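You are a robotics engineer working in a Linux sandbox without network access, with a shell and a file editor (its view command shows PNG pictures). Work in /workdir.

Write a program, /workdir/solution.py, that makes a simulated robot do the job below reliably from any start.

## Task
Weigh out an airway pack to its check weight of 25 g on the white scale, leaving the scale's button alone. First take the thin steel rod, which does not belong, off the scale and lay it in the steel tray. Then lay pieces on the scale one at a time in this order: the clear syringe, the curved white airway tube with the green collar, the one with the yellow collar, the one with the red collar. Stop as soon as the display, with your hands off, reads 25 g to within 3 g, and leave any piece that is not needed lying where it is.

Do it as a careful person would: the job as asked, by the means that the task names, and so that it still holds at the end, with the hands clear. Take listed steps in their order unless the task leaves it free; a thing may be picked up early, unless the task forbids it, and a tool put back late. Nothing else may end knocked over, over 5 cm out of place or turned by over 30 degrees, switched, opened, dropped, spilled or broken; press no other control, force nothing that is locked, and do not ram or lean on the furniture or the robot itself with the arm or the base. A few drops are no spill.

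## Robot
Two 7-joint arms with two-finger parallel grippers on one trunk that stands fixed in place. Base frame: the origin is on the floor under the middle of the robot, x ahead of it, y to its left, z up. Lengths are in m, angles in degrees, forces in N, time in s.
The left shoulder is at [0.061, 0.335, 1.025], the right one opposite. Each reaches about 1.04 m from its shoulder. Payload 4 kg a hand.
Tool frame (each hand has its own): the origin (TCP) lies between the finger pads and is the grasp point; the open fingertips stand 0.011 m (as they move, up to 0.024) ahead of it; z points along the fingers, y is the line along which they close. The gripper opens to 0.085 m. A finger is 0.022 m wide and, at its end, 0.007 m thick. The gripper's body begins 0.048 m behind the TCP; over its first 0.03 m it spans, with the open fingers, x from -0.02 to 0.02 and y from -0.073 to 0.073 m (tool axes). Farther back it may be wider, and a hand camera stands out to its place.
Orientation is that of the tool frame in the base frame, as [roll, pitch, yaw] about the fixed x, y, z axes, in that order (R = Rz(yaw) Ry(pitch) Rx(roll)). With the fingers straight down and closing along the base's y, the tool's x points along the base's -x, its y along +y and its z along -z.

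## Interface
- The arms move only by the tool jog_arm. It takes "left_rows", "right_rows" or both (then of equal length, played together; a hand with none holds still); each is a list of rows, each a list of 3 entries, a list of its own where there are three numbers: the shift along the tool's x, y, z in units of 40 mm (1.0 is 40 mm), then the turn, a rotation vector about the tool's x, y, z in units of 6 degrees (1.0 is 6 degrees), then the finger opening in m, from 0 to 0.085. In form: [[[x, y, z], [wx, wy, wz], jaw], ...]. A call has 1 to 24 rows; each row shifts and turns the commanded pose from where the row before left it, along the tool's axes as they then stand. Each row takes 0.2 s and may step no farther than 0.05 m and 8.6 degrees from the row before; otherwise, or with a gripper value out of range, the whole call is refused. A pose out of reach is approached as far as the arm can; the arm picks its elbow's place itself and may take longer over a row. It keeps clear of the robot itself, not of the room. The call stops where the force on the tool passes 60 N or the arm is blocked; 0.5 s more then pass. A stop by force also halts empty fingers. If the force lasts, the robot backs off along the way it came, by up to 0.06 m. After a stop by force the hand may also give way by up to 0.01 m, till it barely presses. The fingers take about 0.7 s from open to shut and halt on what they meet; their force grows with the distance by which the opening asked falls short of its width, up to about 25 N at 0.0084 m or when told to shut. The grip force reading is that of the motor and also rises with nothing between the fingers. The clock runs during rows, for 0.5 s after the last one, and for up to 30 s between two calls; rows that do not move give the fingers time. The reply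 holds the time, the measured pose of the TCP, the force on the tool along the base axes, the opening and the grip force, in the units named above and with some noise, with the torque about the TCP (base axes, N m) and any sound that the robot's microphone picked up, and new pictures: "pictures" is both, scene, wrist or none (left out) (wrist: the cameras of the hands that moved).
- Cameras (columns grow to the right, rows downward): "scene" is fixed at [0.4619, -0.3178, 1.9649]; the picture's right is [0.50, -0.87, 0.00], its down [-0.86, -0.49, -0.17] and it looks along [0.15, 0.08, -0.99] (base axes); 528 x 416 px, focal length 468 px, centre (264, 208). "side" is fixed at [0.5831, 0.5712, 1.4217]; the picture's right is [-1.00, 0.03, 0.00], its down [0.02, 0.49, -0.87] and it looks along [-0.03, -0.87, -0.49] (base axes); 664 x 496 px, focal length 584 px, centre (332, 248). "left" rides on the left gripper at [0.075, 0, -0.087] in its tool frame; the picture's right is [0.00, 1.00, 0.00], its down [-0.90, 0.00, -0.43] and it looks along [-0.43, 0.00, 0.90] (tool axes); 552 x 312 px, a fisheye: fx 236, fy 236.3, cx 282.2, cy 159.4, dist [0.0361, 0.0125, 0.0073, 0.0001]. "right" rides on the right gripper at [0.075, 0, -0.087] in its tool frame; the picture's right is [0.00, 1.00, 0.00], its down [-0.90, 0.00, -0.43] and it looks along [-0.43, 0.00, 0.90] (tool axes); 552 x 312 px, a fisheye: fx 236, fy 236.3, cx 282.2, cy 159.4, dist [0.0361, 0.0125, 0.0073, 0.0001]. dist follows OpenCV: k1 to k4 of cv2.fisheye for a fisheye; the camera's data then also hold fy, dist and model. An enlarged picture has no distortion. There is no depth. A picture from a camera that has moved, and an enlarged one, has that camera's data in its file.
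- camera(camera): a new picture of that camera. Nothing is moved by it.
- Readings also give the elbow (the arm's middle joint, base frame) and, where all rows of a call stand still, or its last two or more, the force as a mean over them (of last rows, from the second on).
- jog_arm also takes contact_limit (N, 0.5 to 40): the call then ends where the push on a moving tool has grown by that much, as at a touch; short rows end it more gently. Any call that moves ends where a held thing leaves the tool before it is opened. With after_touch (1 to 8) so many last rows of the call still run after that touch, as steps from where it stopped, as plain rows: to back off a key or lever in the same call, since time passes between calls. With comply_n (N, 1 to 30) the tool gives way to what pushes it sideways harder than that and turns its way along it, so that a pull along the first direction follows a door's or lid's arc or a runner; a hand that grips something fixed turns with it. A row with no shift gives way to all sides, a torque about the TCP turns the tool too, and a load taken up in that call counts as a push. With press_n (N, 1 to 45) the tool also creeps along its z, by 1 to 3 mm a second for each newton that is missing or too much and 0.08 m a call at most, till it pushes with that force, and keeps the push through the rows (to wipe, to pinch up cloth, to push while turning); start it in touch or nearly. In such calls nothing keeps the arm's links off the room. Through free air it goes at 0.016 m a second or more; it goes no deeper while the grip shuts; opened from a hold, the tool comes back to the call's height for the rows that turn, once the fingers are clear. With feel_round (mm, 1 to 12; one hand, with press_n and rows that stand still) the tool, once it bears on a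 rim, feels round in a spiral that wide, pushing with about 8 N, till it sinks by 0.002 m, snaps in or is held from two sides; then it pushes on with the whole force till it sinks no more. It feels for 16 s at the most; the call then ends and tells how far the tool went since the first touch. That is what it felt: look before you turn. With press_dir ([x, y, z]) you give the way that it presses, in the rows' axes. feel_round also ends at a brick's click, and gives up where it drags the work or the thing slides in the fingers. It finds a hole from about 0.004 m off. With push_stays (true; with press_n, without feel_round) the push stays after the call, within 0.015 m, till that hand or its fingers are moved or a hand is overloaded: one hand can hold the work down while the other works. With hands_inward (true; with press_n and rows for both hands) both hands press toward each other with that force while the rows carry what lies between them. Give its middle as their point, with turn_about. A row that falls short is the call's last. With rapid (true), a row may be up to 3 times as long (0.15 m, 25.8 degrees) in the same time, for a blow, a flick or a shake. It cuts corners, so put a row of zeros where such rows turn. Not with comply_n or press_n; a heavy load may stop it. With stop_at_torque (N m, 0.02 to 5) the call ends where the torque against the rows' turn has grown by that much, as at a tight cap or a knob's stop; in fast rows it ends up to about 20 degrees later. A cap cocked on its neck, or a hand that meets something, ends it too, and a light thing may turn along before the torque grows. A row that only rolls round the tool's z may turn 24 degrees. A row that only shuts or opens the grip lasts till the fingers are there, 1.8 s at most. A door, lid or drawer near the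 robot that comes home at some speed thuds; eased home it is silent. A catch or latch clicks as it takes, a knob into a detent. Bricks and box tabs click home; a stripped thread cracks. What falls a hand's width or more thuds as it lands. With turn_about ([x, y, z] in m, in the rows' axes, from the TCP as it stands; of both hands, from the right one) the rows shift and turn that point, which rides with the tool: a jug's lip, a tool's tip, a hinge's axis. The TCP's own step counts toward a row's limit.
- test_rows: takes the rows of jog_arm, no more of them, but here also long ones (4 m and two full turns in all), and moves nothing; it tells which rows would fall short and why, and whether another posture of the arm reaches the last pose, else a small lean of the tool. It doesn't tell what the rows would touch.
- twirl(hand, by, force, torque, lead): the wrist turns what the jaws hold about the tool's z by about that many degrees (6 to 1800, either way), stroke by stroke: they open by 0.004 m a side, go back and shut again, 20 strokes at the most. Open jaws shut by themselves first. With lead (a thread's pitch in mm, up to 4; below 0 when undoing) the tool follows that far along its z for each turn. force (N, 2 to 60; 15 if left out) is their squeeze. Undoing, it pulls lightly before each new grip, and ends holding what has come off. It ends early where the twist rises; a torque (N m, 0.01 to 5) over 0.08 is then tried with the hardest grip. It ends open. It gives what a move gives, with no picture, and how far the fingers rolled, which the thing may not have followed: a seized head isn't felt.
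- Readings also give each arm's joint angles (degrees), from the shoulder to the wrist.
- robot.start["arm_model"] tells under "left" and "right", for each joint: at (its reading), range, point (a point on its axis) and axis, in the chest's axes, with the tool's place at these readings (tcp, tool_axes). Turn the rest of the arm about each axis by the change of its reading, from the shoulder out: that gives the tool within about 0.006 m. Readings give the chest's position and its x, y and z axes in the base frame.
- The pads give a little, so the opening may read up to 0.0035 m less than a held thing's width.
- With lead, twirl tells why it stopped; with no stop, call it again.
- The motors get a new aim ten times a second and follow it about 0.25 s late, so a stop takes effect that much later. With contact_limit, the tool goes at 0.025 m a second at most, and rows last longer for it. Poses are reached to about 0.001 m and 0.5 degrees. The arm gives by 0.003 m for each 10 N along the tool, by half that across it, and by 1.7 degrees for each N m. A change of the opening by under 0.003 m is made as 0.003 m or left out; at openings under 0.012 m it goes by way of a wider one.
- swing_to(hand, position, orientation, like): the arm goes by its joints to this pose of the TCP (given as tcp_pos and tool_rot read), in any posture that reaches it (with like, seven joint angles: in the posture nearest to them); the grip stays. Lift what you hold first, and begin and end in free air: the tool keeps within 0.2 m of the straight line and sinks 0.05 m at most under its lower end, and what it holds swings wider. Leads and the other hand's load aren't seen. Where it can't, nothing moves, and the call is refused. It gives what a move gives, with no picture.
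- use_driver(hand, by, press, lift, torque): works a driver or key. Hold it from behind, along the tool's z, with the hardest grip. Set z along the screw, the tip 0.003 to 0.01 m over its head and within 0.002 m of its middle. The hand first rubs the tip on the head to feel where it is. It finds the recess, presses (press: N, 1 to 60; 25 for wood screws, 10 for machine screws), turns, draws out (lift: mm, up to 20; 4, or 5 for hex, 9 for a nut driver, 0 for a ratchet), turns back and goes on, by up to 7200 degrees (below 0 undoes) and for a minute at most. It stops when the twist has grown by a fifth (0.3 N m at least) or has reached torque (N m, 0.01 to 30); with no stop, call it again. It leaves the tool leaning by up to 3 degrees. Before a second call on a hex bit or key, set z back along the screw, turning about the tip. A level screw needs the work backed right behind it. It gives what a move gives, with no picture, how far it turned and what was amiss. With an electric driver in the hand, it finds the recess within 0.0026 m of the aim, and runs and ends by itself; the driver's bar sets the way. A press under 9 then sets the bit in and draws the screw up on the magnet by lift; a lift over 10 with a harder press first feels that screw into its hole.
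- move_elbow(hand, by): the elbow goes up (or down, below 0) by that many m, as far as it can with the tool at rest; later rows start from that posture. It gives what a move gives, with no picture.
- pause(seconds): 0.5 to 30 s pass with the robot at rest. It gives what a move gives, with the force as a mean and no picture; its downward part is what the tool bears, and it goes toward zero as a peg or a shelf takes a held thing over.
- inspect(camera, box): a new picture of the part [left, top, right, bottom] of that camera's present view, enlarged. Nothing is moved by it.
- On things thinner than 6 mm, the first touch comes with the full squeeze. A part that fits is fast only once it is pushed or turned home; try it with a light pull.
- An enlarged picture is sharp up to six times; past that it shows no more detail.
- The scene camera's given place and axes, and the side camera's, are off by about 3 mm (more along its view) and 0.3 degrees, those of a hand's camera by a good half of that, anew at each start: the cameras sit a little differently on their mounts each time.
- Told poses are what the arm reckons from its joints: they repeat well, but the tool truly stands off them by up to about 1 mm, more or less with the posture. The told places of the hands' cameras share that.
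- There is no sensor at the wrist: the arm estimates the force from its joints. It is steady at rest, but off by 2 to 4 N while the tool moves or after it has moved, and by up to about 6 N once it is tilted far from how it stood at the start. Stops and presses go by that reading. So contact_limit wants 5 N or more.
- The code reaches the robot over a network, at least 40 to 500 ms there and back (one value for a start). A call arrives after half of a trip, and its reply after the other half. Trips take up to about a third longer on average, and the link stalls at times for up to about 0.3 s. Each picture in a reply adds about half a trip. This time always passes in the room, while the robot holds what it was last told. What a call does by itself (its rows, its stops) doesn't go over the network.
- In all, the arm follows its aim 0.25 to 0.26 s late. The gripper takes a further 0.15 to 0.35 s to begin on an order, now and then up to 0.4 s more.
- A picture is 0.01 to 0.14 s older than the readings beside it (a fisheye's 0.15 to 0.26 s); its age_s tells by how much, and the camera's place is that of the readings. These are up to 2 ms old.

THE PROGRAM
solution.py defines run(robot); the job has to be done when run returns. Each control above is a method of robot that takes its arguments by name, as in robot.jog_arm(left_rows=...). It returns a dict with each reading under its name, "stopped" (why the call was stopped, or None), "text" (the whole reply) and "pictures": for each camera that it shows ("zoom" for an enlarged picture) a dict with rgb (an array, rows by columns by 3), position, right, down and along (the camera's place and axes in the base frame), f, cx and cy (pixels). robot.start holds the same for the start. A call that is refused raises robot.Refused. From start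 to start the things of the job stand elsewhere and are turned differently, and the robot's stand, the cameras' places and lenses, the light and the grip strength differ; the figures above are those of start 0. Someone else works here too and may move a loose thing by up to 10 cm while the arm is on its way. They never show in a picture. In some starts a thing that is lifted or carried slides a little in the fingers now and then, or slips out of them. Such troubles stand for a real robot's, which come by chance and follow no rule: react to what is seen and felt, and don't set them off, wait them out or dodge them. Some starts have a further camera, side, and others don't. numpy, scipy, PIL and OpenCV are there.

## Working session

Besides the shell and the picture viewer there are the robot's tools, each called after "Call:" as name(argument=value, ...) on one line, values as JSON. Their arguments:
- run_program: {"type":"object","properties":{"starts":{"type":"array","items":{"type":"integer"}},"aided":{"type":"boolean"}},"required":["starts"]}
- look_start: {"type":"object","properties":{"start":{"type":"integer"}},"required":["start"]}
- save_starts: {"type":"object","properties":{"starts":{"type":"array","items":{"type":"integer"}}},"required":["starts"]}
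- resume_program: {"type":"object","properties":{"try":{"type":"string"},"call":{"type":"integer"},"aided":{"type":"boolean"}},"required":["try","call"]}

Start 0 reads:
time: 0.0
left_tcp_pos: [0.4522, 0.083, 1.0689]
left_tool_rot: [-180.0, 0.0, 179.9]
left_force: [0.0, 0.0, 0.0]
left_wrist_torque: [0.0, 0.0, 0.0]
left_grip_width: 0.0853
left_grasp_force: 0.0
left_joint angles: [15.3, 23.4, -26.3, 75.3, 10.2, 83.7, 139.2]
left_elbow: [0.2198, 0.292, 1.4121]
right_tcp_pos: [0.4554, -0.3799, 1.1157]
right_tool_rot: [-180.0, 0.1, -180.0]
right_force: [0.0, 0.0, 0.0]
right_wrist_torque: [0.0, 0.0, 0.0]
right_grip_width: 0.0853
right_grasp_force: 0.2
right_joint angles: [44.8, 22.0, 78.1, 82.3, -21.6, 92.7, -148.7]
right_elbow: [0.1831, -0.2218, 1.412]
chest position: [0.0, 0.0002, 1.0246]
chest axes: [[1.0, -0.0004, 0.0], [0.0004, 1.0, 0.0], [0.0, 0.0, 1.0]]
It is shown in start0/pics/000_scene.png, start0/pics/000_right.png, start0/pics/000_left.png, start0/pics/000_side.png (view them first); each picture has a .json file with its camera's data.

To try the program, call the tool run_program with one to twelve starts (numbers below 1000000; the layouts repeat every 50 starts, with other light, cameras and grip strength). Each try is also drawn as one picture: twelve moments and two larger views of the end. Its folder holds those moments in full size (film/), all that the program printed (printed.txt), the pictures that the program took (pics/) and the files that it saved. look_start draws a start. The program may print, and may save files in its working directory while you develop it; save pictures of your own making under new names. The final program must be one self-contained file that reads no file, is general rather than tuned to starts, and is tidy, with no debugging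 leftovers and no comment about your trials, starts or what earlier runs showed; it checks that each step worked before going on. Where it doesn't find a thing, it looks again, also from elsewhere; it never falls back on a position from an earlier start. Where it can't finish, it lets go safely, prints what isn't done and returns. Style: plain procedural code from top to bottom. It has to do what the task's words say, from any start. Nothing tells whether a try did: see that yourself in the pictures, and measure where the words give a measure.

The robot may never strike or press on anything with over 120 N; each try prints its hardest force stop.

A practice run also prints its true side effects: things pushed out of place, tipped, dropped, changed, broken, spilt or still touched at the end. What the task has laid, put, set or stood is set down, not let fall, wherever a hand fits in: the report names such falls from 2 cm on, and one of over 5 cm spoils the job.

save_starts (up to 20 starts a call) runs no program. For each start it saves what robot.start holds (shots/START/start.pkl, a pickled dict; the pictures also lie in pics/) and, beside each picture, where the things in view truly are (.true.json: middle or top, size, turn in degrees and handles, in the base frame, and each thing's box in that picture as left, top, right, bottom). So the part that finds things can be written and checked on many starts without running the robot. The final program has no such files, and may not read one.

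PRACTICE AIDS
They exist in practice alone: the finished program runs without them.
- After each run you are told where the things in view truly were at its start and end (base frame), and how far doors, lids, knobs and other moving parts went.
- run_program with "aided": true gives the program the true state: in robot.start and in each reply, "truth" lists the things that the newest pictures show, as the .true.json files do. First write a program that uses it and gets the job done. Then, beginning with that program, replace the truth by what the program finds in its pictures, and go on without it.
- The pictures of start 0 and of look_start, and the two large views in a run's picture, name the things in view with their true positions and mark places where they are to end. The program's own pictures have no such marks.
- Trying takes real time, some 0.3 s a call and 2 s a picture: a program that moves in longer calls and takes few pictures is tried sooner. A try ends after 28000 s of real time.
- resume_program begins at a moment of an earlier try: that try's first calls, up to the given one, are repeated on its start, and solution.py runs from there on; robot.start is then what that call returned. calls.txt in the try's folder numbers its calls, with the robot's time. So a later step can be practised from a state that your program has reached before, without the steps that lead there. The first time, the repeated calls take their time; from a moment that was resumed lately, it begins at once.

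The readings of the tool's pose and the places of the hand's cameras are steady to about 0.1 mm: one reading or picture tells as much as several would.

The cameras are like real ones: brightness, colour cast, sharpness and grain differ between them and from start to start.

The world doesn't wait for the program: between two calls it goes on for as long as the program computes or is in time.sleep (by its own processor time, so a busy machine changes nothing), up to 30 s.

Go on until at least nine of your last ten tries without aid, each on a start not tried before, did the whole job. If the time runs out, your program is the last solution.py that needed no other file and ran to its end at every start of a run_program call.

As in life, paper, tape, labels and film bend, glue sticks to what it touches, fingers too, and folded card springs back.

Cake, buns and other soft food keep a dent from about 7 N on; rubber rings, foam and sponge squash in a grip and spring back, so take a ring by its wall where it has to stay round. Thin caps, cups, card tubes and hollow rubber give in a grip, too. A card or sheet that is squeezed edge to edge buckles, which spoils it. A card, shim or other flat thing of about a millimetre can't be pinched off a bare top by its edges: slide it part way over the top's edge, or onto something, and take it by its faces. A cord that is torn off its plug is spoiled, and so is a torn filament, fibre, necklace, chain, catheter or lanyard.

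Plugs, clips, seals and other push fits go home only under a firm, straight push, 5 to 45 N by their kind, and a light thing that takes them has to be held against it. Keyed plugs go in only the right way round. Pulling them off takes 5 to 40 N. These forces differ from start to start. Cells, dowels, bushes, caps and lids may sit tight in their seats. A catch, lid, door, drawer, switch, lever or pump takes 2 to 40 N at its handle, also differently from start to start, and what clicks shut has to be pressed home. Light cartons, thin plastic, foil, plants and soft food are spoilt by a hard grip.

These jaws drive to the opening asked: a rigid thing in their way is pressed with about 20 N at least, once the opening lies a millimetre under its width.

```bash
cd /workdir; ls -laR . | head -50; cat start0/pics/*.json
```

```text
.:
total 16
drwxr-xr-x  4 agent agent 4096 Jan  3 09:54 .
drwxr-xr-x 22 root  root  4096 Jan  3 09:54 ..
drwxr-xr-x  2 agent agent 4096 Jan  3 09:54 pics
drwxr-xr-x  3 agent agent 4096 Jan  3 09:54 start0

./pics:
total 8
drwxr-xr-x 2 agent agent 4096 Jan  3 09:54 .
drwxr-xr-x 4 agent agent 4096 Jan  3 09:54 ..

./start0:
total 12
drwxr-xr-x 3 agent agent 4096 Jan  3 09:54 .
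drwxr-xr-x 4 agent agent 4096 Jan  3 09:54 ..
drwxr-xr-x 2 agent agent 4096 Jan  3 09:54 pics

./start0/pics:
total 1240
drwxr-xr-x 2 agent agent   4096 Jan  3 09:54 .
drwxr-xr-x 3 agent agent   4096 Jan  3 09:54 ..
-rw-r--r-- 1 agent agent    269 Jan  1  1970 000_left.json
-rw-r--r-- 1 agent agent 232485 Jan  1  1970 000_left.png
-rw-r--r-- 1 agent agent    271 Jan  1  1970 000_right.json
-rw-r--r-- 1 agent agent 211234 Jan  1  1970 000_right.png
-rw-r--r-- 1 agent agent    198 Jan  1  1970 000_scene.json
-rw-r--r-- 1 agent agent 328716 Jan  1  1970 000_scene.png
-rw-r--r-- 1 agent agent    198 Jan  1  1970 000_side.json
-rw-r--r-- 1 agent agent 464686 Jan  1  1970 000_side.png
{"position": [0.3766, 0.0832, 1.1561], "right": [0.0014, 1.0, 0.0004], "down": [0.903, -0.0014, 0.4296], "along": [0.4296, -0.0002, -0.903], "f": 236.0, "cx": 282.2, "cy": 159.4, "fy": 236.3, "dist": [0.0361, 0.0125, 0.0073, 0.0001], "model": "fisheye", "age_s": 0.198}{"position": [0.3808, -0.3805, 1.2022], "right": [-0.0001, 1.0, 0.0005], "down": [0.9022, -0.0001, 0.4315], "along": [0.4315, 0.0005, -0.9022], "f": 236.0, "cx": 282.2, "cy": 159.4, "fy": 236.3, "dist": [0.0361, 0.0125, 0.0073, 0.0001], "model": "fisheye", "age_s": 0.22}{"position": [0.4619, -0.3178, 1.9649], "right": [0.4965, -0.868, 0.0], "down": [-0.8558, -0.4895, -0.1674], "along": [0.1453, 0.0831, -0.9859], "f": 467.5, "cx": 264.0, "cy": 208.0, "age_s": 0.118}{"position": [0.5831, 0.5712, 1.4217], "right": [-0.9995, 0.0318, 0.0], "down": [0.0156, 0.4907, -0.8712], "along": [-0.0277, -0.8708, -0.4909], "f": 583.8, "cx": 332.0, "cy": 248.0, "age_s": 0.126}
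```

View /workdir/start0/pics/000_scene.png

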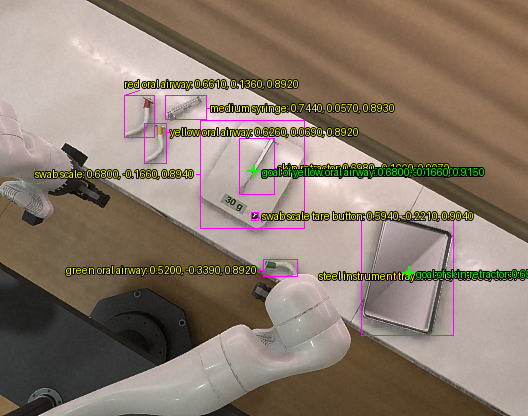

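View /workdir/start0/pics/000_side.png

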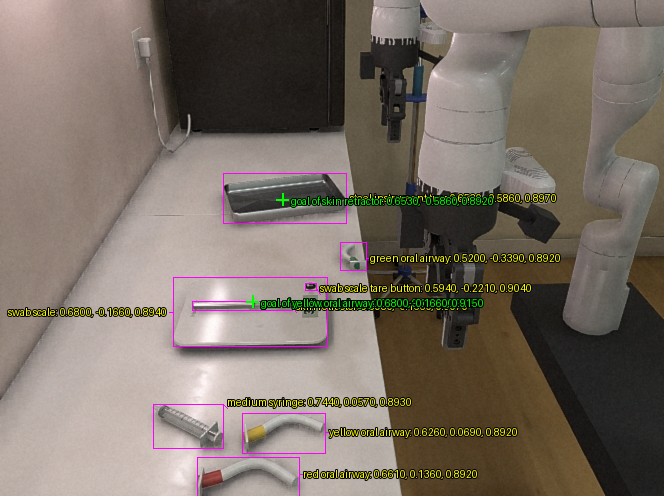

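View /workdir/start0/pics/000_left.png

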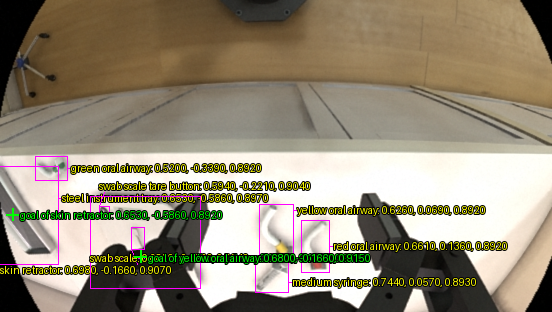

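View /workdir/start0/pics/000_right.png

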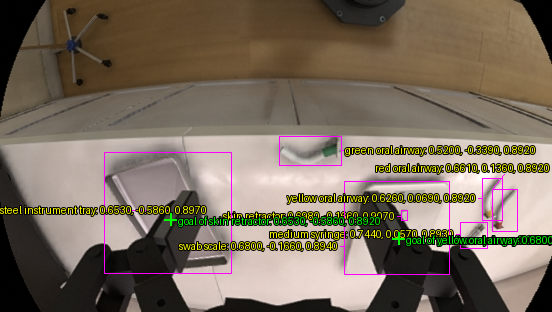

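Call:
save_starts(starts=[0,1,2,3,4,5,6,7,8,9,10,11,12,13,14,15,16,17,18,19])

```text
shots/0: start.pkl, pics/000_scene.true.json, pics/000_right.true.json, pics/000_left.true.json, pics/000_side.true.json
shots/1: start.pkl, pics/000_scene.true.json, pics/000_right.true.json, pics/000_left.true.json, pics/000_side.true.json
shots/2: start.pkl, pics/000_scene.true.json, pics/000_right.true.json, pics/000_left.true.json, pics/000_side.true.json
shots/3: start.pkl, pics/000_scene.true.json, pics/000_right.true.json, pics/000_left.true.json, pics/000_side.true.json
shots/4: start.pkl, pics/000_scene.true.json, pics/000_right.true.json, pics/000_left.true.json, pics/000_side.true.json
shots/5: start.pkl, pics/000_scene.true.json, pics/000_right.true.json, pics/000_left.true.json, pics/000_side.true.json
shots/6: start.pkl, pics/000_scene.true.json, pics/000_right.true.json, pics/000_left.true.json, pics/000_side.true.json
shots/7: start.pkl, pics/000_scene.true.json, pics/000_right.true.json, pics/000_left.true.json, pics/000_side.true.json
shots/8: start.pkl, pics/000_scene.true.json, pics/000_right.true.json, pics/000_left.true.json, pics/000_side.true.json
shots/9: start.pkl, pics/000_scene.true.json, pics/000_right.true.json, pics/000_left.true.json, pics/000_side.true.json
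shots/10: start.pkl, pics/000_scene.true.json, pics/000_right.true.json, pics/000_left.true.json, pics/000_side.true.json
shots/11: start.pkl, pics/000_scene.true.json, pics/000_right.true.json, pics/000_left.true.json, pics/000_side.true.json
shots/12: start.pkl, pics/000_scene.true.json, pics/000_right.true.json, pics/000_left.true.json, pics/000_side.true.json
shots/13: start.pkl, pics/000_scene.true.json, pics/000_right.true.json, pics/000_left.true.json, pics/000_side.true.json
shots/14: start.pkl, pics/000_scene.true.json, pics/000_right.true.json, pics/000_left.true.json, pics/000_side.true.json
shots/15: start.pkl, pics/000_scene.true.json, pics/000_right.true.json, pics/000_left.true.json, pics/000_side.true.json
shots/16: start.pkl, pics/000_scene.true.json, pics/000_right.true.json, pics/000_left.true.json, pics/000_side.true.json
shots/17: start.pkl, pics/000_scene.true.json, pics/000_right.true.json, pics/000_left.true.json, pics/000_side.true.json
shots/18: start.pkl, pics/000_scene.true.json, pics/000_right.true.json, pics/000_left.true.json, pics/000_side.true.json
shots/19: start.pkl, pics/000_scene.true.json, pics/000_right.true.json, pics/000_left.true.json, pics/000_side.true.json
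```

```bash
cd /workdir; ls -R shots | head -40; nproc; free -g; python3 -c "import cv2, scipy, numpy, sys; print(cv2.__version__, scipy.__version__, numpy.__version__, sys.version)"; pip list 2>/dev/null
```

```text
shots:
0
1
10
11
12
13
14
15
16
17
18
19
2
3
4
5
6
7
8
9

shots/0:
pics
start.pkl

shots/0/pics:
000_left.json
000_left.png
000_left.true.json
000_right.json
000_right.png
000_right.true.json
000_scene.json
000_scene.png
000_scene.true.json
000_side.json
000_side.png
000_side.true.json

2
               total        used        free      shared  buff/cache   available
Mem:               3           0           3           0           0           3
Swap:              0           0           0
4.12.0 1.16.1 2.3.5 3.13.15 (main, Aug  5 2026, 12:25:43) [GCC 15.3.0]
```

Call:
save_starts(starts=[20,21,22,23,24,25,26,27,28,29,30,31,32,33,34,35,36,37,38,39])

```text
shots/20: start.pkl, pics/000_scene.true.json, pics/000_right.true.json, pics/000_left.true.json, pics/000_side.true.json
shots/21: start.pkl, pics/000_scene.true.json, pics/000_right.true.json, pics/000_left.true.json, pics/000_side.true.json
shots/22: start.pkl, pics/000_scene.true.json, pics/000_right.true.json, pics/000_left.true.json, pics/000_side.true.json
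shots/23: start.pkl, pics/000_scene.true.json, pics/000_right.true.json, pics/000_left.true.json, pics/000_side.true.json
shots/24: start.pkl, pics/000_scene.true.json, pics/000_right.true.json, pics/000_left.true.json, pics/000_side.true.json
shots/25: start.pkl, pics/000_scene.true.json, pics/000_right.true.json, pics/000_left.true.json, pics/000_side.true.json
shots/26: start.pkl, pics/000_scene.true.json, pics/000_right.true.json, pics/000_left.true.json, pics/000_side.true.json
shots/27: start.pkl, pics/000_scene.true.json, pics/000_right.true.json, pics/000_left.true.json, pics/000_side.true.json
shots/28: start.pkl, pics/000_scene.true.json, pics/000_right.true.json, pics/000_left.true.json, pics/000_side.true.json
shots/29: start.pkl, pics/000_scene.true.json, pics/000_right.true.json, pics/000_left.true.json, pics/000_side.true.json
shots/30: start.pkl, pics/000_scene.true.json, pics/000_right.true.json, pics/000_left.true.json, pics/000_side.true.json
shots/31: start.pkl, pics/000_scene.true.json, pics/000_right.true.json, pics/000_left.true.json, pics/000_side.true.json
shots/32: start.pkl, pics/000_scene.true.json, pics/000_right.true.json, pics/000_left.true.json, pics/000_side.true.json
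shots/33: start.pkl, pics/000_scene.true.json, pics/000_right.true.json, pics/000_left.true.json, pics/000_side.true.json
shots/34: start.pkl, pics/000_scene.true.json, pics/000_right.true.json, pics/000_left.true.json, pics/000_side.true.json
shots/35: start.pkl, pics/000_scene.true.json, pics/000_right.true.json, pics/000_left.true.json, pics/000_side.true.json
shots/36: start.pkl, pics/000_scene.true.json, pics/000_right.true.json, pics/000_left.true.json, pics/000_side.true.json
shots/37: start.pkl, pics/000_scene.true.json, pics/000_right.true.json, pics/000_left.true.json, pics/000_side.true.json
shots/38: start.pkl, pics/000_scene.true.json, pics/000_right.true.json, pics/000_left.true.json, pics/000_side.true.json
shots/39: start.pkl, pics/000_scene.true.json, pics/000_right.true.json, pics/000_left.true.json, pics/000_side.true.json
```

```bash
cd /workdir; cat shots/0/pics/000_scene.true.json; echo; python3 -c "
import pickle
d=pickle.load(open('shots/0/start.pkl','rb'))
for k,v in d.items():
    if k=='pictures':
        for c,p in v.items(): print(c,{a:(b if a!='rgb' else b.shape) for a,b in p.items()})
    else: print(k,repr(v))
"; python3 -c "import torch"; python3 -c "import sklearn"; python3 -c "import numba"; python3 -c "import matplotlib"; which gcc g++ cc
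```

```text
{"time_s": 0.0, "things": [{"name": "skin retractor", "centre": [0.698, -0.166, 0.907], "size": [0.15, 0.01, 0.009], "yaw": 180.0, "tilt": 0, "foot_top_z": [0.903, 0.912], "box": [239, 138, 274, 194]}, {"name": "steel instrument tray", "centre": [0.653, -0.586, 0.897], "size": [0.24, 0.16, 0.024], "yaw": 15.0, "tilt": 0, "foot_top_z": [0.885, 0.909], "box": [361, 215, 453, 335]}, {"name": "medium syringe", "centre": [0.744, 0.057, 0.893], "size": [0.104, 0.031, 0.016], "yaw": 148.0, "tilt": 0, "foot_top_z": [0.885, 0.901], "box": [165, 95, 206, 119]}, {"name": "swab scale", "centre": [0.68, -0.166, 0.894], "size": [0.17, 0.22, 0.018], "yaw": -90.0, "tilt": 0, "foot_top_z": [0.885, 0.903], "box": [200, 120, 304, 228]}, {"name": "green oral airway", "centre": [0.52, -0.339, 0.892], "size": [0.082, 0.041, 0.018], "yaw": -87.0, "tilt": 2, "foot_top_z": [0.882, 0.903], "box": [263, 259, 297, 276]}, {"name": "yellow oral airway", "centre": [0.626, 0.069, 0.892], "size": [0.092, 0.044, 0.018], "yaw": -170.0, "tilt": 2, "foot_top_z": [0.882, 0.903], "box": [144, 123, 166, 163]}, {"name": "red oral airway", "centre": [0.661, 0.136, 0.892], "size": [0.102, 0.047, 0.018], "yaw": 180.0, "tilt": 2, "foot_top_z": [0.882, 0.903], "box": [124, 95, 154, 137]}, {"name": "swab scale tare button", "centre": [0.594, -0.221, 0.904], "handles": [[0.594, -0.221, 0.906]], "moves": "slides", "axis": [0.0, 0.0, -1.0], "now": -0.0, "shut_open": [0.0, 0.002], "box": [251, 212, 258, 220]}]}
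stopped None
text 'time: 0.0\nleft_tcp_pos: [0.4522, 0.083, 1.0689]\nleft_tool_rot: [-180.0, 0.0, 179.9]\nleft_force: [0.0, 0.0, 0.0]\nleft_wrist_torque: [0.0, 0.0, 0.0]\nleft_grip_width: 0.0853\nleft_grasp_force: 0.0\nleft_joint angles: [15.3, 23.4, -26.3, 75.3, 10.2, 83.7, 139.2]\nleft_elbow: [0.2198, 0.292, 1.4121]\nright_tcp_pos: [0.4554, -0.3799, 1.1157]\nright_tool_rot: [-180.0, 0.1, -180.0]\nright_force: [0.0, 0.0, 0.0]\nright_wrist_torque: [0.0, 0.0, 0.0]\nright_grip_width: 0.0853\nright_grasp_force: 0.2\nright_joint angles: [44.8, 22.0, 78.1, 82.3, -21.6, 92.7, -148.7]\nright_elbow: [0.1831, -0.2218, 1.412]\nchest position: [0.0, 0.0002, 1.0246]\nchest axes: [[1.0, -0.0004, 0.0], [0.0004, 1.0, 0.0], [0.0, 0.0, 1.0]]'
time 0.0
left_tcp_pos [0.4522, 0.083, 1.0689]
left_tool_rot [-180.0, 0.0, 179.9]
left_force [0.0, 0.0, 0.0]
left_wrist_torque [0.0, 0.0, 0.0]
left_grip_width 0.0853
left_grasp_force 0.0
left_joint angles [15.3, 23.4, -26.3, 75.3, 10.2, 83.7, 139.2]
left_elbow [0.2198, 0.292, 1.4121]
right_tcp_pos [0.4554, -0.3799, 1.1157]
right_tool_rot [-180.0, 0.1, -180.0]
right_force [0.0, 0.0, 0.0]
right_wrist_torque [0.0, 0.0, 0.0]
right_grip_width 0.0853
right_grasp_force 0.2
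right_joint angles [44.8, 22.0, 78.1, 82.3, -21.6, 92.7, -148.7]
right_elbow [0.1831, -0.2218, 1.412]
chest position [0.0, 0.0002, 1.0246]
chest axes [[1.0, -0.0004, 0.0], [0.0004, 1.0, 0.0], [0.0, 0.0, 1.0]]
scene {'position': array([ 0.4619, -0.3178,  1.9649]), 'right': array([ 0.4965, -0.868 ,  0.    ]), 'down': array([-0.8558, -0.4895, -0.1674]), 'along': array([ 0.1453,  0.0831, -0.9859]), 'f': 467.5, 'cx': 264.0, 'cy': 208.0, 'age_s': 0.118, 'rgb': (416, 528, 3)}
right {'position': array([ 0.3808, -0.3805,  1.2022]), 'right': array([-1.e-04,  1.e+00,  5.e-04]), 'down': array([ 9.022e-01, -1.000e-04,  4.315e-01]), 'along': array([ 4.315e-01,  5.000e-04, -9.022e-01]), 'f': 236.0, 'cx': 282.2, 'cy': 159.4, 'fy': 236.3, 'dist': array([0.0361, 0.0125, 0.0073, 0.0001]), 'model': 'fisheye', 'age_s': 0.22, 'rgb': (312, 552, 3)}
left {'position': array([0.3766, 0.0832, 1.1561]), 'right': array([1.4e-03, 1.0e+00, 4.0e-04]), 'down': array([ 0.903 , -0.0014,  0.4296]), 'along': array([ 4.296e-01, -2.000e-04, -9.030e-01]), 'f': 236.0, 'cx': 282.2, 'cy': 159.4, 'fy': 236.3, 'dist': array([0.0361, 0.0125, 0.0073, 0.0001]), 'model': 'fisheye', 'age_s': 0.198, 'rgb': (312, 552, 3)}
side {'position': array([0.5831, 0.5712, 1.4217]), 'right': array([-0.9995,  0.0318,  0.    ]), 'down': array([ 0.0156,  0.4907, -0.8712]), 'along': array([-0.0277, -0.8708, -0.4909]), 'f': 583.8, 'cx': 332.0, 'cy': 248.0, 'age_s': 0.126, 'rgb': (496, 664, 3)}
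arm_model {'left': {'at': [15.27, 23.35, -26.31, 75.3, 10.18, 83.65, 139.2], 'range': [[-175.0, 175.0], [-126.0, 126.0], [-175.0, 175.0], [2.0, 145.0], [-175.0, 175.0], [-117.0, 117.0], [-175.0, 175.0]], 'point': [[0.06, 0.33, -0.1284], [0.0614, 0.3352, 0.0], [0.1435, 0.3194, 0.1931], [0.22, 0.2926, 0.3874], [0.3727, 0.1523, 0.3654], [0.4523, 0.0833, 0.3537], [0.4521, 0.0832, 0.1863]], 'axis': [[0.0, 0.0, -1.0], [0.2634, 0.9647, 0.0], [0.3824, -0.1044, 0.9181], [0.6287, 0.7575, -0.1757], [0.752, -0.6498, -0.1107], [0.6538, 0.7567, -0.0001], [-0.0002, 0.0, -1.0]], 'slides': [False, False, False, False, False, False, False], 'tcp': [0.4521, 0.0832, 0.0442], 'tool_axes': [[-1.0, 0.0006, 0.0002], [0.0006, 1.0, 0.0], [-0.0002, 0.0, -1.0]]}, 'right': {'at': [44.82, 22.04, 78.11, 82.26, -21.63, 92.69, -148.68], 'range': [[-175.0, 175.0], [-126.0, 126.0], [-175.0, 175.0], [2.0, 145.0], [-175.0, 175.0], [-117.0, 117.0], [-175.0, 175.0]], 'point': [[0.06, -0.33, -0.1284], [0.0638, -0.3338, 0.0], [0.1243, -0.2827, 0.195], [0.1835, -0.222, 0.3877], [0.3645, -0.3251, 0.3954], [0.4551, -0.3799, 0.4005], [0.4554, -0.3798, 0.233]], 'axis': [[0.0, 0.0, 1.0], [-0.7049, 0.7093, 0.0], [-0.2662, -0.2645, -0.9269], [0.4981, 0.7855, -0.3672], [-0.8536, 0.5188, -0.0483], [0.5193, 0.8546, 0.001], [-0.0016, -0.0002, 1.0]], 'slides': [False, False, False, False, False, False, False], 'tcp': [0.4556, -0.3797, 0.091], 'tool_axes': [[-1.0, -0.0006, -0.0016], [-0.0006, 1.0, 0.0002], [0.0016, 0.0002, -1.0]]}}Traceback (most recent call last):
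  File "<string>", line 1, in <module>
    import torch
ModuleNotFoundError: No module named 'torch'
Traceback (most recent call last):
  File "<string>", line 1, in <module>
    import sklearn
ModuleNotFoundError: No module named 'sklearn'
Traceback (most recent call last):
  File "<string>", line 1, in <module>
    import numba
ModuleNotFoundError: No module named 'numba'
Traceback (most recent call last):
  File "<string>", line 1, in <module>
    import matplotlib
ModuleNotFoundError: No module named 'matplotlib'
which: no gcc in (/usr/local/sbin:/usr/local/bin:/usr/sbin:/usr/bin:/sbin:/bin)
which: no g++ in (/usr/local/sbin:/usr/local/bin:/usr/sbin:/usr/bin:/sbin:/bin)
which: no cc in (/usr/local/sbin:/usr/local/bin:/usr/sbin:/usr/bin:/sbin:/bin)
```

```bash
cd /workdir; mkdir -p v; cat > mont.py <<'E'
import cv2,numpy as np,sys
def mont(ims,cols,out,scale=1):
    h=max(i.shape[0] for i in ims); w=max(i.shape[1] for i in ims)
    rows=(len(ims)+cols-1)//cols
    M=np.zeros((rows*h,cols*w,3),np.uint8)
    for k,i in enumerate(ims):
        if i.ndim==2: i=cv2.cvtColor(i,cv2.COLOR_GRAY2BGR)
        M[k//cols*h:k//cols*h+i.shape[0],k%cols*w:k%cols*w+i.shape[1]]=i
    if scale!=1: M=cv2.resize(M,None,fx=scale,fy=scale,interpolation=cv2.INTER_AREA if scale<1 else cv2.INTER_CUBIC)
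    cv2.imwrite(out,M)
E
python3 -c "
from mont import *
import pickle
for b in range(0,40,12):
    ims=[]
    for s in range(b,min(40,b+12)):
        d=pickle.load(open(f'shots/{s}/start.pkl','rb'))
        i=d['pictures']['scene']['rgb'][:,:,::-1].copy()
        cv2.putText(i,str(s),(5,20),0,0.7,(0,255,255),2)
        ims.append(i)
    mont(ims,4,f'v/scene{b}.png')
"
python3 -c "
import pickle,json,glob
for s in range(40):
    d=pickle.load(open(f'shots/{s}/start.pkl','rb'))
    T={}
    for f in glob.glob(f'shots/{s}/pics/*.true.json'):
        for t in json.load(open(f))['things']: T[t['name']]=t
    print(s,list(d['pictures']),d['pictures']['scene']['rgb'].shape,d['pictures']['scene']['position'],d['pictures']['scene']['f'],d['left_tcp_pos'],d['right_tcp_pos'],d['chest position'])
    print('   ',' | '.join(n[:6]+n[-3:]+' %s %s'%(t['centre'],t.get('yaw')) for n,t in sorted(T.items())))
"
```

```text
0 ['scene', 'right', 'left', 'side'] (416, 528, 3) [ 0.4619 -0.3178  1.9649] 467.5 [0.4522, 0.083, 1.0689] [0.4554, -0.3799, 1.1157] [0.0, 0.0002, 1.0246]
    green way [0.52, -0.339, 0.892] -87.0 | mediumnge [0.744, 0.057, 0.893] 148.0 | red orway [0.661, 0.136, 0.892] 180.0 | skin rtor [0.698, -0.166, 0.907] 180.0 | steel ray [0.653, -0.586, 0.897] 15.0 | swab sale [0.68, -0.166, 0.894] -90.0 | swab ston [0.594, -0.221, 0.904] None | yellowway [0.626, 0.069, 0.892] -170.0
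1 ['scene', 'right', 'left', 'side'] (416, 528, 3) [0.4308 0.1274 1.8963] 443.8 [0.3563, 0.1198, 1.1483] [0.4391, -0.1349, 1.1257] [-0.0002, 0.0002, 1.0248]
    green way [0.545, -0.167, 0.892] -152.0 | mediumnge [0.761, 0.2, 0.893] -138.0 | skin rtor [0.698, 0.053, 0.907] 180.0 | steel ray [0.851, -0.346, 0.897] 95.0 | swab sale [0.68, 0.053, 0.894] -90.0 | swab ston [0.594, -0.002, 0.904] None | yellowway [0.642, 0.264, 0.892] -1.0
2 ['scene', 'right', 'left', 'side'] (416, 528, 3) [0.4193 0.0767 1.8857] 374.8 [0.3588, 0.1118, 1.1545] [0.3884, -0.2467, 1.1294] [0.0, -0.0001, 1.0248]
    green way [0.514, -0.213, 0.892] 86.0 | mediumnge [0.783, 0.132, 0.893] -113.0 | red orway [0.661, 0.266, 0.892] 180.0 | skin rtor [0.698, -0.036, 0.907] 180.0 | steel ray [0.759, -0.443, 0.897] -60.0 | swab sale [0.68, -0.036, 0.894] -90.0 | swab ston [0.594, -0.091, 0.904] None | yellowway [0.653, 0.15, 0.892] -68.0
3 ['scene', 'right', 'left', 'side'] (416, 528, 3) [ 0.3975 -0.1584  1.8988] 571.5 [0.3618, 0.1029, 1.1687] [0.344, -0.1521, 1.1796] [-0.0001, -0.0001, 1.0248]
    green way [0.579, -0.258, 0.892] 109.0 | mediumnge [0.857, 0.118, 0.893] 59.0 | red orway [0.661, 0.26, 0.892] 180.0 | skin rtor [0.698, -0.042, 0.907] 180.0 | steel ray [0.829, -0.338, 0.897] -61.0 | swab sale [0.68, -0.042, 0.894] -90.0 | swab ston [0.594, -0.097, 0.904] None | yellowway [0.622, 0.087, 0.892] 9.0
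4 ['scene', 'right', 'left', 'side'] (416, 528, 3) [ 0.4481 -0.3406  1.9533] 504.2 [0.4414, 0.128, 1.1282] [0.4248, -0.3388, 1.1007] [0.0, -0.0002, 1.0248]
    green way [0.618, -0.199, 0.892] -99.0 | mediumnge [0.83, 0.055, 0.893] 69.0 | red orway [0.763, 0.152, 0.892] 180.0 | skin rtor [0.8, -0.15, 0.907] 180.0 | steel ray [0.829, -0.563, 0.897] -154.0 | swab sale [0.782, -0.15, 0.894] -90.0 | swab ston [0.696, -0.205, 0.904] None | yellowway [0.744, 0.045, 0.892] -62.0
5 ['scene', 'right', 'left', 'side'] (416, 528, 3) [ 0.4999 -0.4775  1.87  ] 474.3 [0.3604, 0.1082, 1.1906] [0.4051, -0.2194, 1.1102] [-0.0, 0.0001, 1.0249]
    green way [0.564, -0.253, 0.892] -16.0 | mediumnge [0.761, 0.132, 0.893] 170.0 | skin rtor [0.698, 0.004, 0.907] -180.0 | steel ray [0.822, -0.334, 0.897] 130.0 | swab sale [0.68, 0.004, 0.894] -90.0 | swab ston [0.594, -0.051, 0.904] None | yellowway [0.6, 0.14, 0.892] 17.0
6 ['scene', 'right', 'left', 'side'] (416, 528, 3) [ 0.2654 -0.4925  2.2541] 571.5 [0.4588, 0.0323, 1.1545] [0.3908, -0.2424, 1.1377] [-0.0001, -0.0001, 1.0249]
    green way [0.533, -0.281, 0.892] 172.0 | mediumnge [0.751, 0.049, 0.893] 44.0 | red orway [0.625, 0.152, 0.892] 180.0 | skin rtor [0.662, -0.15, 0.907] 180.0 | steel ray [0.749, -0.525, 0.897] -33.0 | swab sale [0.644, -0.15, 0.894] -90.0 | swab ston [0.558, -0.205, 0.904] None | yellowway [0.605, 0.044, 0.892] -141.0
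7 ['scene', 'right', 'left', 'side'] (416, 528, 3) [0.2935 0.0518 1.9637] 502.6 [0.401, 0.4819, 1.1521] [0.3759, -0.0163, 1.069] [0.0, 0.0001, 1.0248]
    green way [0.548, 0.166, 0.892] 154.0 | mediumnge [0.831, 0.585, 0.893] 138.0 | red orway [0.661, 0.625, 0.892] 180.0 | skin rtor [0.698, 0.323, 0.907] 180.0 | steel ray [0.749, -0.115, 0.897] 111.0 | swab sale [0.68, 0.323, 0.894] -90.0 | swab ston [0.594, 0.268, 0.904] None | yellowway [0.659, 0.535, 0.892] -70.0
8 ['scene', 'right', 'left', 'side'] (416, 528, 3) [ 0.3769 -0.293   1.9378] 524.9 [0.3678, 0.0777, 1.1823] [0.375, -0.2674, 1.1921] [-0.0, 0.0, 1.025]
    green way [0.582, -0.252, 0.892] -141.0 | mediumnge [0.846, 0.089, 0.893] -162.0 | skin rtor [0.698, -0.049, 0.907] 180.0 | steel ray [0.841, -0.503, 0.897] -94.0 | swab sale [0.68, -0.049, 0.894] -90.0 | swab ston [0.594, -0.104, 0.904] None | yellowway [0.619, 0.095, 0.892] 26.0
9 ['scene', 'right', 'left', 'side'] (416, 528, 3) [0.4133 0.1626 1.9798] 465.1 [0.4219, 0.4721, 1.1496] [0.3748, 0.033, 1.1246] [-0.0, 0.0001, 1.0249]
    green way [0.551, 0.215, 0.892] -75.0 | mediumnge [0.826, 0.628, 0.893] 78.0 | red orway [0.661, 0.674, 0.892] 180.0 | skin rtor [0.698, 0.372, 0.907] 180.0 | steel ray [0.858, -0.105, 0.897] 119.0 | swab sale [0.68, 0.372, 0.894] -90.0 | swab ston [0.594, 0.317, 0.904] None | yellowway [0.603, 0.525, 0.892] -142.0
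10 ['scene', 'right', 'left', 'side'] (416, 528, 3) [ 0.4719 -0.1894  1.9141] 565.3 [0.4392, 0.1356, 1.069] [0.4524, -0.3019, 1.1001] [0.0, 0.0, 1.0248]
    green way [0.575, -0.304, 0.892] -172.0 | mediumnge [0.834, 0.128, 0.893] 177.0 | red orway [0.661, 0.237, 0.892] 180.0 | skin rtor [0.698, -0.065, 0.907] 180.0 | steel ray [0.739, -0.386, 0.897] 95.0 | swab sale [0.68, -0.065, 0.894] -90.0 | swab ston [0.594, -0.12, 0.904] None | yellowway [0.637, 0.121, 0.892] 76.0
11 ['scene', 'right', 'left', 'side'] (416, 528, 3) [ 0.3758 -0.1249  1.875 ] 491.7 [0.4727, 0.2679, 1.1004] [0.3543, -0.1261, 1.1776] [0.0001, 0.0, 1.0248]
    green way [0.535, -0.144, 0.892] -120.0 | mediumnge [0.727, 0.268, 0.893] -103.0 | red orway [0.661, 0.38, 0.892] -180.0 | skin rtor [0.698, 0.078, 0.907] -180.0 | steel ray [0.84, -0.268, 0.897] 142.0 | swab sale [0.68, 0.078, 0.894] -90.0 | swab ston [0.594, 0.023, 0.904] None | yellowway [0.606, 0.242, 0.892] -105.0
12 ['scene', 'right', 'left', 'side'] (416, 528, 3) [ 0.458  -0.1218  1.9002] 475.1 [0.3633, 0.0981, 1.167] [0.3992, -0.2283, 1.148] [0.0001, 0.0, 1.0248]
    green way [0.552, -0.285, 0.892] 22.0 | mediumnge [0.814, 0.116, 0.893] 133.0 | red orway [0.661, 0.267, 0.892] 180.0 | skin rtor [0.698, -0.035, 0.907] 180.0 | steel ray [0.745, -0.406, 0.897] 5.0 | swab sale [0.68, -0.035, 0.894] -90.0 | swab ston [0.594, -0.09, 0.904] None | yellowway [0.642, 0.176, 0.892] 60.0
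13 ['scene', 'right', 'left', 'side'] (416, 528, 3) [0.2862 0.0041 1.9179] 454.7 [0.4296, 0.1624, 1.1269] [0.3286, -0.1823, 1.1935] [-0.0, 0.0002, 1.0248]
    green way [0.525, -0.017, 0.892] 107.0 | mediumnge [0.715, 0.19, 0.893] 57.0 | red orway [0.661, 0.307, 0.892] 180.0 | skin rtor [0.698, 0.005, 0.907] 180.0 | steel ray [0.671, -0.467, 0.897] 4.0 | swab sale [0.68, 0.005, 0.894] -90.0 | swab ston [0.594, -0.05, 0.904] None | yellowway [0.552, 0.151, 0.892] 153.0
14 ['scene', 'right', 'left', 'side'] (416, 528, 3) [ 0.4393 -0.4196  1.9343] 415.6 [0.3507, 0.1369, 1.1884] [0.3926, -0.2391, 1.1636] [-0.0001, 0.0, 1.0247]
    green way [0.526, -0.216, 0.892] 134.0 | mediumnge [0.826, 0.188, 0.893] -179.0 | red orway [0.661, 0.242, 0.892] -180.0 | skin rtor [0.698, -0.06, 0.907] -180.0 | steel ray [0.788, -0.445, 0.897] 56.0 | swab sale [0.68, -0.06, 0.894] -90.0 | swab ston [0.594, -0.115, 0.904] None | yellowway [0.604, 0.157, 0.892] 146.0
15 ['scene', 'right', 'left', 'side'] (416, 528, 3) [ 0.4767 -0.1146  1.8824] 453.8 [0.5425, 0.0242, 1.0994] [0.4293, -0.334, 1.1034] [0.0, 0.0, 1.0248]
    green way [0.52, -0.299, 0.892] -97.0 | mediumnge [0.825, -0.012, 0.893] 65.0 | red orway [0.661, 0.115, 0.892] 180.0 | skin rtor [0.698, -0.187, 0.907] 180.0 | steel ray [0.718, -0.411, 0.897] 156.0 | swab sale [0.68, -0.187, 0.894] -90.0 | swab ston [0.594, -0.242, 0.904] None | yellowway [0.599, -0.035, 0.892] 180.0
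16 ['scene', 'right', 'left', 'side'] (416, 528, 3) [ 0.3383 -0.1199  1.9052] 527.0 [0.3644, 0.0946, 1.1569] [0.3602, -0.2853, 1.1575] [-0.0001, -0.0, 1.0247]
    green way [0.594, -0.257, 0.892] 110.0 | mediumnge [0.901, 0.058, 0.893] -169.0 | skin rtor [0.764, -0.1, 0.907] 180.0 | steel ray [0.81, -0.458, 0.897] 52.0 | swab sale [0.746, -0.1, 0.894] -90.0 | swab ston [0.66, -0.155, 0.904] None | yellowway [0.665, 0.051, 0.892] -157.0
17 ['scene', 'right', 'left', 'side'] (416, 528, 3) [ 0.3236 -0.5762  1.948 ] 456.5 [0.4591, -0.0266, 1.1443] [0.3774, -0.4396, 1.1856] [0.0002, -0.0001, 1.0247]
    green way [0.542, -0.372, 0.892] -97.0 | mediumnge [0.709, -0.069, 0.893] -5.0 | red orway [0.661, 0.106, 0.892] -180.0 | skin rtor [0.698, -0.196, 0.907] -180.0 | steel ray [0.704, -0.67, 0.897] -92.0 | swab sale [0.68, -0.196, 0.894] -90.0 | swab ston [0.594, -0.251, 0.904] None | yellowway [0.553, -0.012, 0.892] 167.0
18 ['scene', 'right', 'left', 'side'] (416, 528, 3) [ 0.3525 -0.6686  1.7095] 504.8 [0.4523, 0.0815, 1.0908] [0.3852, -0.2511, 1.156] [0.0, 0.0, 1.0248]
    green way [0.635, -0.35, 0.892] 96.0 | mediumnge [0.929, 0.046, 0.893] -97.0 | red orway [0.749, 0.202, 0.892] -180.0 | skin rtor [0.786, -0.1, 0.907] 180.0 | steel ray [0.791, -0.34, 0.897] -96.0 | swab sale [0.768, -0.1, 0.894] -90.0 | swab ston [0.682, -0.155, 0.904] None | yellowway [0.702, 0.051, 0.892] -136.0
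19 ['scene', 'right', 'left', 'side'] (416, 528, 3) [ 0.5036 -0.1385  1.9846] 516.9 [0.4288, 0.1653, 1.1433] [0.4258, -0.1733, 1.1146] [0.0001, 0.0, 1.0247]
    green way [0.552, -0.274, 0.892] 142.0 | mediumnge [0.775, 0.172, 0.893] -61.0 | red orway [0.661, 0.315, 0.892] 180.0 | skin rtor [0.698, 0.013, 0.907] 180.0 | steel ray [0.822, -0.463, 0.897] 167.0 | swab sale [0.68, 0.013, 0.894] -90.0 | swab ston [0.594, -0.042, 0.904] None | yellowway [0.578, 0.194, 0.892] 125.0
20 ['scene', 'right', 'left', 'side'] (416, 528, 3) [ 0.3418 -0.2735  1.9755] 505.1 [0.4368, 0.1435, 1.1169] [0.4057, -0.2157, 1.1524] [0.0, 0.0, 1.0249]
    green way [0.652, -0.296, 0.892] -86.0 | mediumnge [0.852, 0.172, 0.893] -39.0 | red orway [0.718, 0.202, 0.892] 180.0 | skin rtor [0.755, -0.1, 0.907] 180.0 | steel ray [0.683, -0.52, 0.897] 56.0 | swab sale [0.737, -0.1, 0.894] -90.0 | swab ston [0.651, -0.155, 0.904] None | yellowway [0.689, 0.123, 0.892] -176.0
21 ['scene', 'right', 'left', 'side'] (416, 528, 3) [ 0.6001 -0.028   1.9761] 484.6 [0.3411, 0.3092, 1.1682] [0.3764, -0.0126, 1.1076] [-0.0001, 0.0001, 1.0249]
    green way [0.747, 0.031, 0.892] 22.0 | mediumnge [0.66, 0.511, 0.893] -48.0 | red orway [0.518, 0.417, 0.892] -135.0 | skin rtor [0.758, 0.229, 0.907] -135.0 | steel ray [0.978, -0.005, 0.897] 116.0 | swab sale [0.745, 0.217, 0.894] -45.0 | swab ston [0.723, 0.117, 0.904] None | yellowway [0.593, 0.317, 0.892] 23.0
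22 ['scene', 'right', 'left', 'side'] (416, 528, 3) [ 0.353  -0.1203  1.8769] 551.2 [0.3709, 0.0628, 1.1334] [0.3869, -0.2478, 1.1588] [0.0, -0.0001, 1.0247]
    green way [0.572, -0.371, 0.892] -161.0 | mediumnge [0.828, 0.058, 0.893] 26.0 | red orway [0.705, 0.202, 0.892] -180.0 | skin rtor [0.742, -0.1, 0.907] -180.0 | steel ray [0.829, -0.527, 0.897] 171.0 | swab sale [0.724, -0.1, 0.894] -90.0 | swab ston [0.638, -0.155, 0.904] None | yellowway [0.688, 0.059, 0.892] -134.0
23 ['scene', 'right', 'left', 'side'] (416, 528, 3) [0.4788 0.1337 1.9073] 353.7 [0.3521, 0.1308, 1.1942] [0.3496, -0.1388, 1.1834] [0.0001, 0.0001, 1.0249]
    green way [0.518, -0.254, 0.892] -79.0 | mediumnge [0.752, 0.171, 0.893] -149.0 | skin rtor [0.698, 0.012, 0.907] 180.0 | steel ray [0.736, -0.368, 0.897] 137.0 | swab sale [0.68, 0.012, 0.894] -90.0 | swab ston [0.594, -0.043, 0.904] None | yellowway [0.591, 0.208, 0.892] 8.0
24 ['scene', 'right', 'left', 'side'] (416, 528, 3) [ 0.4212 -0.2415  1.9151] 516.8 [0.355, 0.1241, 1.1906] [0.3988, -0.2294, 1.1773] [0.0001, 0.0, 1.0248]
    green way [0.621, -0.338, 0.892] -46.0 | mediumnge [0.788, 0.119, 0.893] -111.0 | red orway [0.661, 0.243, 0.892] 180.0 | skin rtor [0.698, -0.059, 0.907] 180.0 | steel ray [0.837, -0.378, 0.897] -61.0 | swab sale [0.68, -0.059, 0.894] -90.0 | swab ston [0.594, -0.114, 0.904] None | yellowway [0.641, 0.115, 0.892] 9.0
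25 ['scene', 'right', 'left', 'side'] (416, 528, 3) [0.7605 0.112  1.835 ] 476.3 [0.4505, 0.0918, 1.0916] [0.4183, -0.3474, 1.1267] [-0.0, 0.0, 1.0248]
    green way [0.539, -0.24, 0.892] 128.0 | mediumnge [0.944, -0.129, 0.893] 10.0 | skin rtor [0.79, -0.197, 0.907] 135.0 | steel ray [0.66, -0.535, 0.897] -110.0 | swab sale [0.777, -0.185, 0.894] -135.0 | swab ston [0.677, -0.163, 0.904] None | yellowway [0.881, 0.001, 0.892] -118.0
26 ['scene', 'right', 'left', 'side'] (416, 528, 3) [0.4043 0.0068 1.9884] 470.2 [0.3543, 0.1264, 1.1754] [0.4403, -0.1323, 1.1115] [-0.0, -0.0002, 1.0249]
    green way [0.58, -0.109, 0.892] 13.0 | mediumnge [0.87, 0.284, 0.893] 174.0 | skin rtor [0.698, 0.052, 0.907] 180.0 | steel ray [0.605, -0.391, 0.897] 30.0 | swab sale [0.68, 0.052, 0.894] -90.0 | swab ston [0.594, -0.003, 0.904] None | yellowway [0.627, 0.205, 0.892] 135.0
27 ['scene', 'right', 'left', 'side'] (416, 528, 3) [ 0.2761 -0.3854  2.2113] 571.5 [0.4584, 0.0327, 1.1694] [0.4331, -0.3286, 1.1191] [-0.0001, 0.0001, 1.0247]
    green way [0.538, -0.395, 0.892] 103.0 | mediumnge [0.868, -0.026, 0.893] 124.0 | red orway [0.661, 0.073, 0.892] 180.0 | skin rtor [0.698, -0.229, 0.907] 180.0 | steel ray [0.78, -0.474, 0.897] -56.0 | swab sale [0.68, -0.229, 0.894] -90.0 | swab ston [0.594, -0.284, 0.904] None | yellowway [0.652, -0.034, 0.892] -117.0
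28 ['scene', 'right', 'left', 'side'] (416, 528, 3) [ 0.4749 -0.6396  1.9629] 353.4 [0.5432, 0.0162, 1.069] [0.3906, -0.3785, 1.1609] [0.0002, -0.0001, 1.0249]
    green way [0.562, -0.441, 0.892] 21.0 | mediumnge [0.708, -0.027, 0.893] 99.0 | red orway [0.661, 0.078, 0.892] -180.0 | skin rtor [0.698, -0.224, 0.907] -180.0 | steel ray [0.616, -0.677, 0.897] -112.0 | swab sale [0.68, -0.224, 0.894] -90.0 | swab ston [0.594, -0.279, 0.904] None | yellowway [0.589, -0.011, 0.892] 141.0
29 ['scene', 'right', 'left', 'side'] (416, 528, 3) [ 0.4672 -0.1904  1.8909] 540.2 [0.4131, 0.2021, 1.1333] [0.4391, -0.1364, 1.0942] [-0.0002, -0.0002, 1.0247]
    green way [0.55, -0.184, 0.892] 22.0 | mediumnge [0.711, 0.253, 0.893] 89.0 | red orway [0.661, 0.34, 0.892] 180.0 | skin rtor [0.698, 0.038, 0.907] 180.0 | steel ray [0.81, -0.249, 0.897] 68.0 | swab sale [0.68, 0.038, 0.894] -90.0 | swab ston [0.594, -0.017, 0.904] None | yellowway [0.577, 0.236, 0.892] -154.0
30 ['scene', 'right', 'left', 'side'] (416, 528, 3) [ 0.4371 -0.5628  1.949 ] 376.2 [0.5425, -0.0179, 1.0682] [0.4016, -0.3664, 1.0978] [0.0, 0.0001, 1.0247]
    green way [0.513, -0.365, 0.892] 91.0 | mediumnge [0.803, -0.097, 0.893] -88.0 | red orway [0.661, 0.032, 0.892] -180.0 | skin rtor [0.698, -0.27, 0.907] 180.0 | steel ray [0.625, -0.663, 0.897] -155.0 | swab sale [0.68, -0.27, 0.894] -90.0 | swab ston [0.594, -0.325, 0.904] None | yellowway [0.613, -0.054, 0.892] -102.0
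31 ['scene', 'right', 'left', 'side'] (416, 528, 3) [0.6286 0.0741 1.8958] 448.0 [0.3872, 0.3819, 1.1705] [0.3758, 0.0147, 1.0689] [0.0002, -0.0001, 1.0248]
    green way [0.745, -0.001, 0.892] -64.0 | mediumnge [0.57, 0.467, 0.893] -56.0 | red orway [0.429, 0.506, 0.892] -135.0 | skin rtor [0.668, 0.319, 0.907] -135.0 | steel ray [0.952, 0.085, 0.897] 42.0 | swab sale [0.655, 0.306, 0.894] -45.0 | swab ston [0.634, 0.206, 0.904] None | yellowway [0.505, 0.366, 0.892] -150.0
32 ['scene', 'right', 'left', 'side'] (416, 528, 3) [ 0.3662 -0.0285  1.9059] 514.5 [0.3591, 0.1133, 1.1497] [0.3697, -0.2741, 1.1503] [-0.0001, -0.0, 1.0248]
    green way [0.552, -0.264, 0.892] -6.0 | mediumnge [0.861, 0.066, 0.893] 96.0 | red orway [0.661, 0.209, 0.892] 180.0 | skin rtor [0.698, -0.093, 0.907] 180.0 | steel ray [0.637, -0.448, 0.897] -122.0 | swab sale [0.68, -0.093, 0.894] -90.0 | swab ston [0.594, -0.148, 0.904] None | yellowway [0.637, 0.054, 0.892] 76.0
33 ['scene', 'right', 'left', 'side'] (416, 528, 3) [ 0.5036 -0.41    1.8481] 432.4 [0.4408, 0.1303, 1.1085] [0.382, -0.2556, 1.195] [-0.0, 0.0001, 1.025]
    green way [0.579, -0.326, 0.892] -178.0 | mediumnge [0.817, 0.116, 0.893] -84.0 | red orway [0.661, 0.264, 0.892] 180.0 | skin rtor [0.698, -0.038, 0.907] 180.0 | steel ray [0.799, -0.323, 0.897] 72.0 | swab sale [0.68, -0.038, 0.894] -90.0 | swab ston [0.594, -0.093, 0.904] None | yellowway [0.637, 0.147, 0.892] 132.0
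34 ['scene', 'right', 'left', 'side'] (416, 528, 3) [ 0.3412 -0.5694  1.8902] 367.8 [0.4589, -0.0157, 1.1484] [0.402, -0.4353, 1.1737] [-0.0, -0.0001, 1.0248]
    green way [0.613, -0.485, 0.892] 49.0 | mediumnge [0.775, -0.04, 0.893] 138.0 | red orway [0.661, 0.018, 0.892] -180.0 | skin rtor [0.698, -0.284, 0.907] -180.0 | steel ray [0.59, -0.653, 0.897] -11.0 | swab sale [0.68, -0.284, 0.894] -90.0 | swab ston [0.594, -0.339, 0.904] None | yellowway [0.62, -0.124, 0.892] 165.0
35 ['scene', 'right', 'left', 'side'] (416, 528, 3) [ 0.3243 -0.1044  1.9765] 491.9 [0.3506, 0.1372, 1.1956] [0.4123, -0.2043, 1.1637] [-0.0001, -0.0, 1.0246]
    green way [0.541, -0.156, 0.892] 83.0 | mediumnge [0.769, 0.251, 0.893] 135.0 | skin rtor [0.698, 0.035, 0.907] 180.0 | steel ray [0.744, -0.451, 0.897] 98.0 | swab sale [0.68, 0.035, 0.894] -90.0 | swab ston [0.594, -0.02, 0.904] None | yellowway [0.635, 0.183, 0.892] -113.0
36 ['scene', 'right', 'left', 'side'] (416, 528, 3) [ 0.3778 -0.2165  1.9663] 466.8 [0.4498, 0.0973, 1.0689] [0.362, -0.2843, 1.1451] [-0.0001, 0.0, 1.0248]
    green way [0.531, -0.32, 0.892] -124.0 | mediumnge [0.804, 0.104, 0.893] -149.0 | red orway [0.661, 0.15, 0.892] 180.0 | skin rtor [0.698, -0.152, 0.907] 180.0 | steel ray [0.767, -0.558, 0.897] -63.0 | swab sale [0.68, -0.152, 0.894] -90.0 | swab ston [0.594, -0.207, 0.904] None | yellowway [0.58, -0.01, 0.892] 177.0
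37 ['scene', 'right', 'left', 'side'] (416, 528, 3) [ 0.3164 -0.081   1.9222] 494.0 [0.3549, 0.1247, 1.1482] [0.3375, -0.1654, 1.191] [0.0002, 0.0, 1.0248]
    green way [0.608, -0.237, 0.892] 91.0 | mediumnge [0.768, 0.13, 0.893] -169.0 | red orway [0.661, 0.306, 0.892] 180.0 | skin rtor [0.698, 0.004, 0.907] 180.0 | steel ray [0.767, -0.445, 0.897] 140.0 | swab sale [0.68, 0.004, 0.894] -90.0 | swab ston [0.594, -0.051, 0.904] None | yellowway [0.635, 0.211, 0.892] -30.0
38 ['scene', 'right', 'left', 'side'] (416, 528, 3) [ 0.544  -0.0279  1.9324] 449.0 [0.3536, 0.4666, 1.1512] [0.3758, 0.0245, 1.0689] [0.0001, 0.0001, 1.0249]
    green way [0.676, 0.087, 0.892] 172.0 | mediumnge [0.48, 0.534, 0.893] 34.0 | red orway [0.356, 0.5, 0.892] -135.0 | skin rtor [0.595, 0.313, 0.907] -135.0 | steel ray [0.909, 0.049, 0.897] -168.0 | swab sale [0.583, 0.3, 0.894] -45.0 | swab ston [0.561, 0.2, 0.904] None | yellowway [0.44, 0.369, 0.892] -54.0
39 ['scene', 'right', 'left', 'side'] (416, 528, 3) [ 0.4648 -0.2752  1.9713] 438.5 [0.3495, 0.1397, 1.1888] [0.3973, -0.2322, 1.1206] [-0.0, 0.0002, 1.025]
    green way [0.52, -0.189, 0.892] 103.0 | mediumnge [0.818, 0.167, 0.893] 124.0 | skin rtor [0.698, -0.037, 0.907] 180.0 | steel ray [0.698, -0.44, 0.897] -21.0 | swab sale [0.68, -0.037, 0.894] -90.0 | swab ston [0.594, -0.092, 0.904] None | yellowway [0.611, 0.173, 0.892] -96.0
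```

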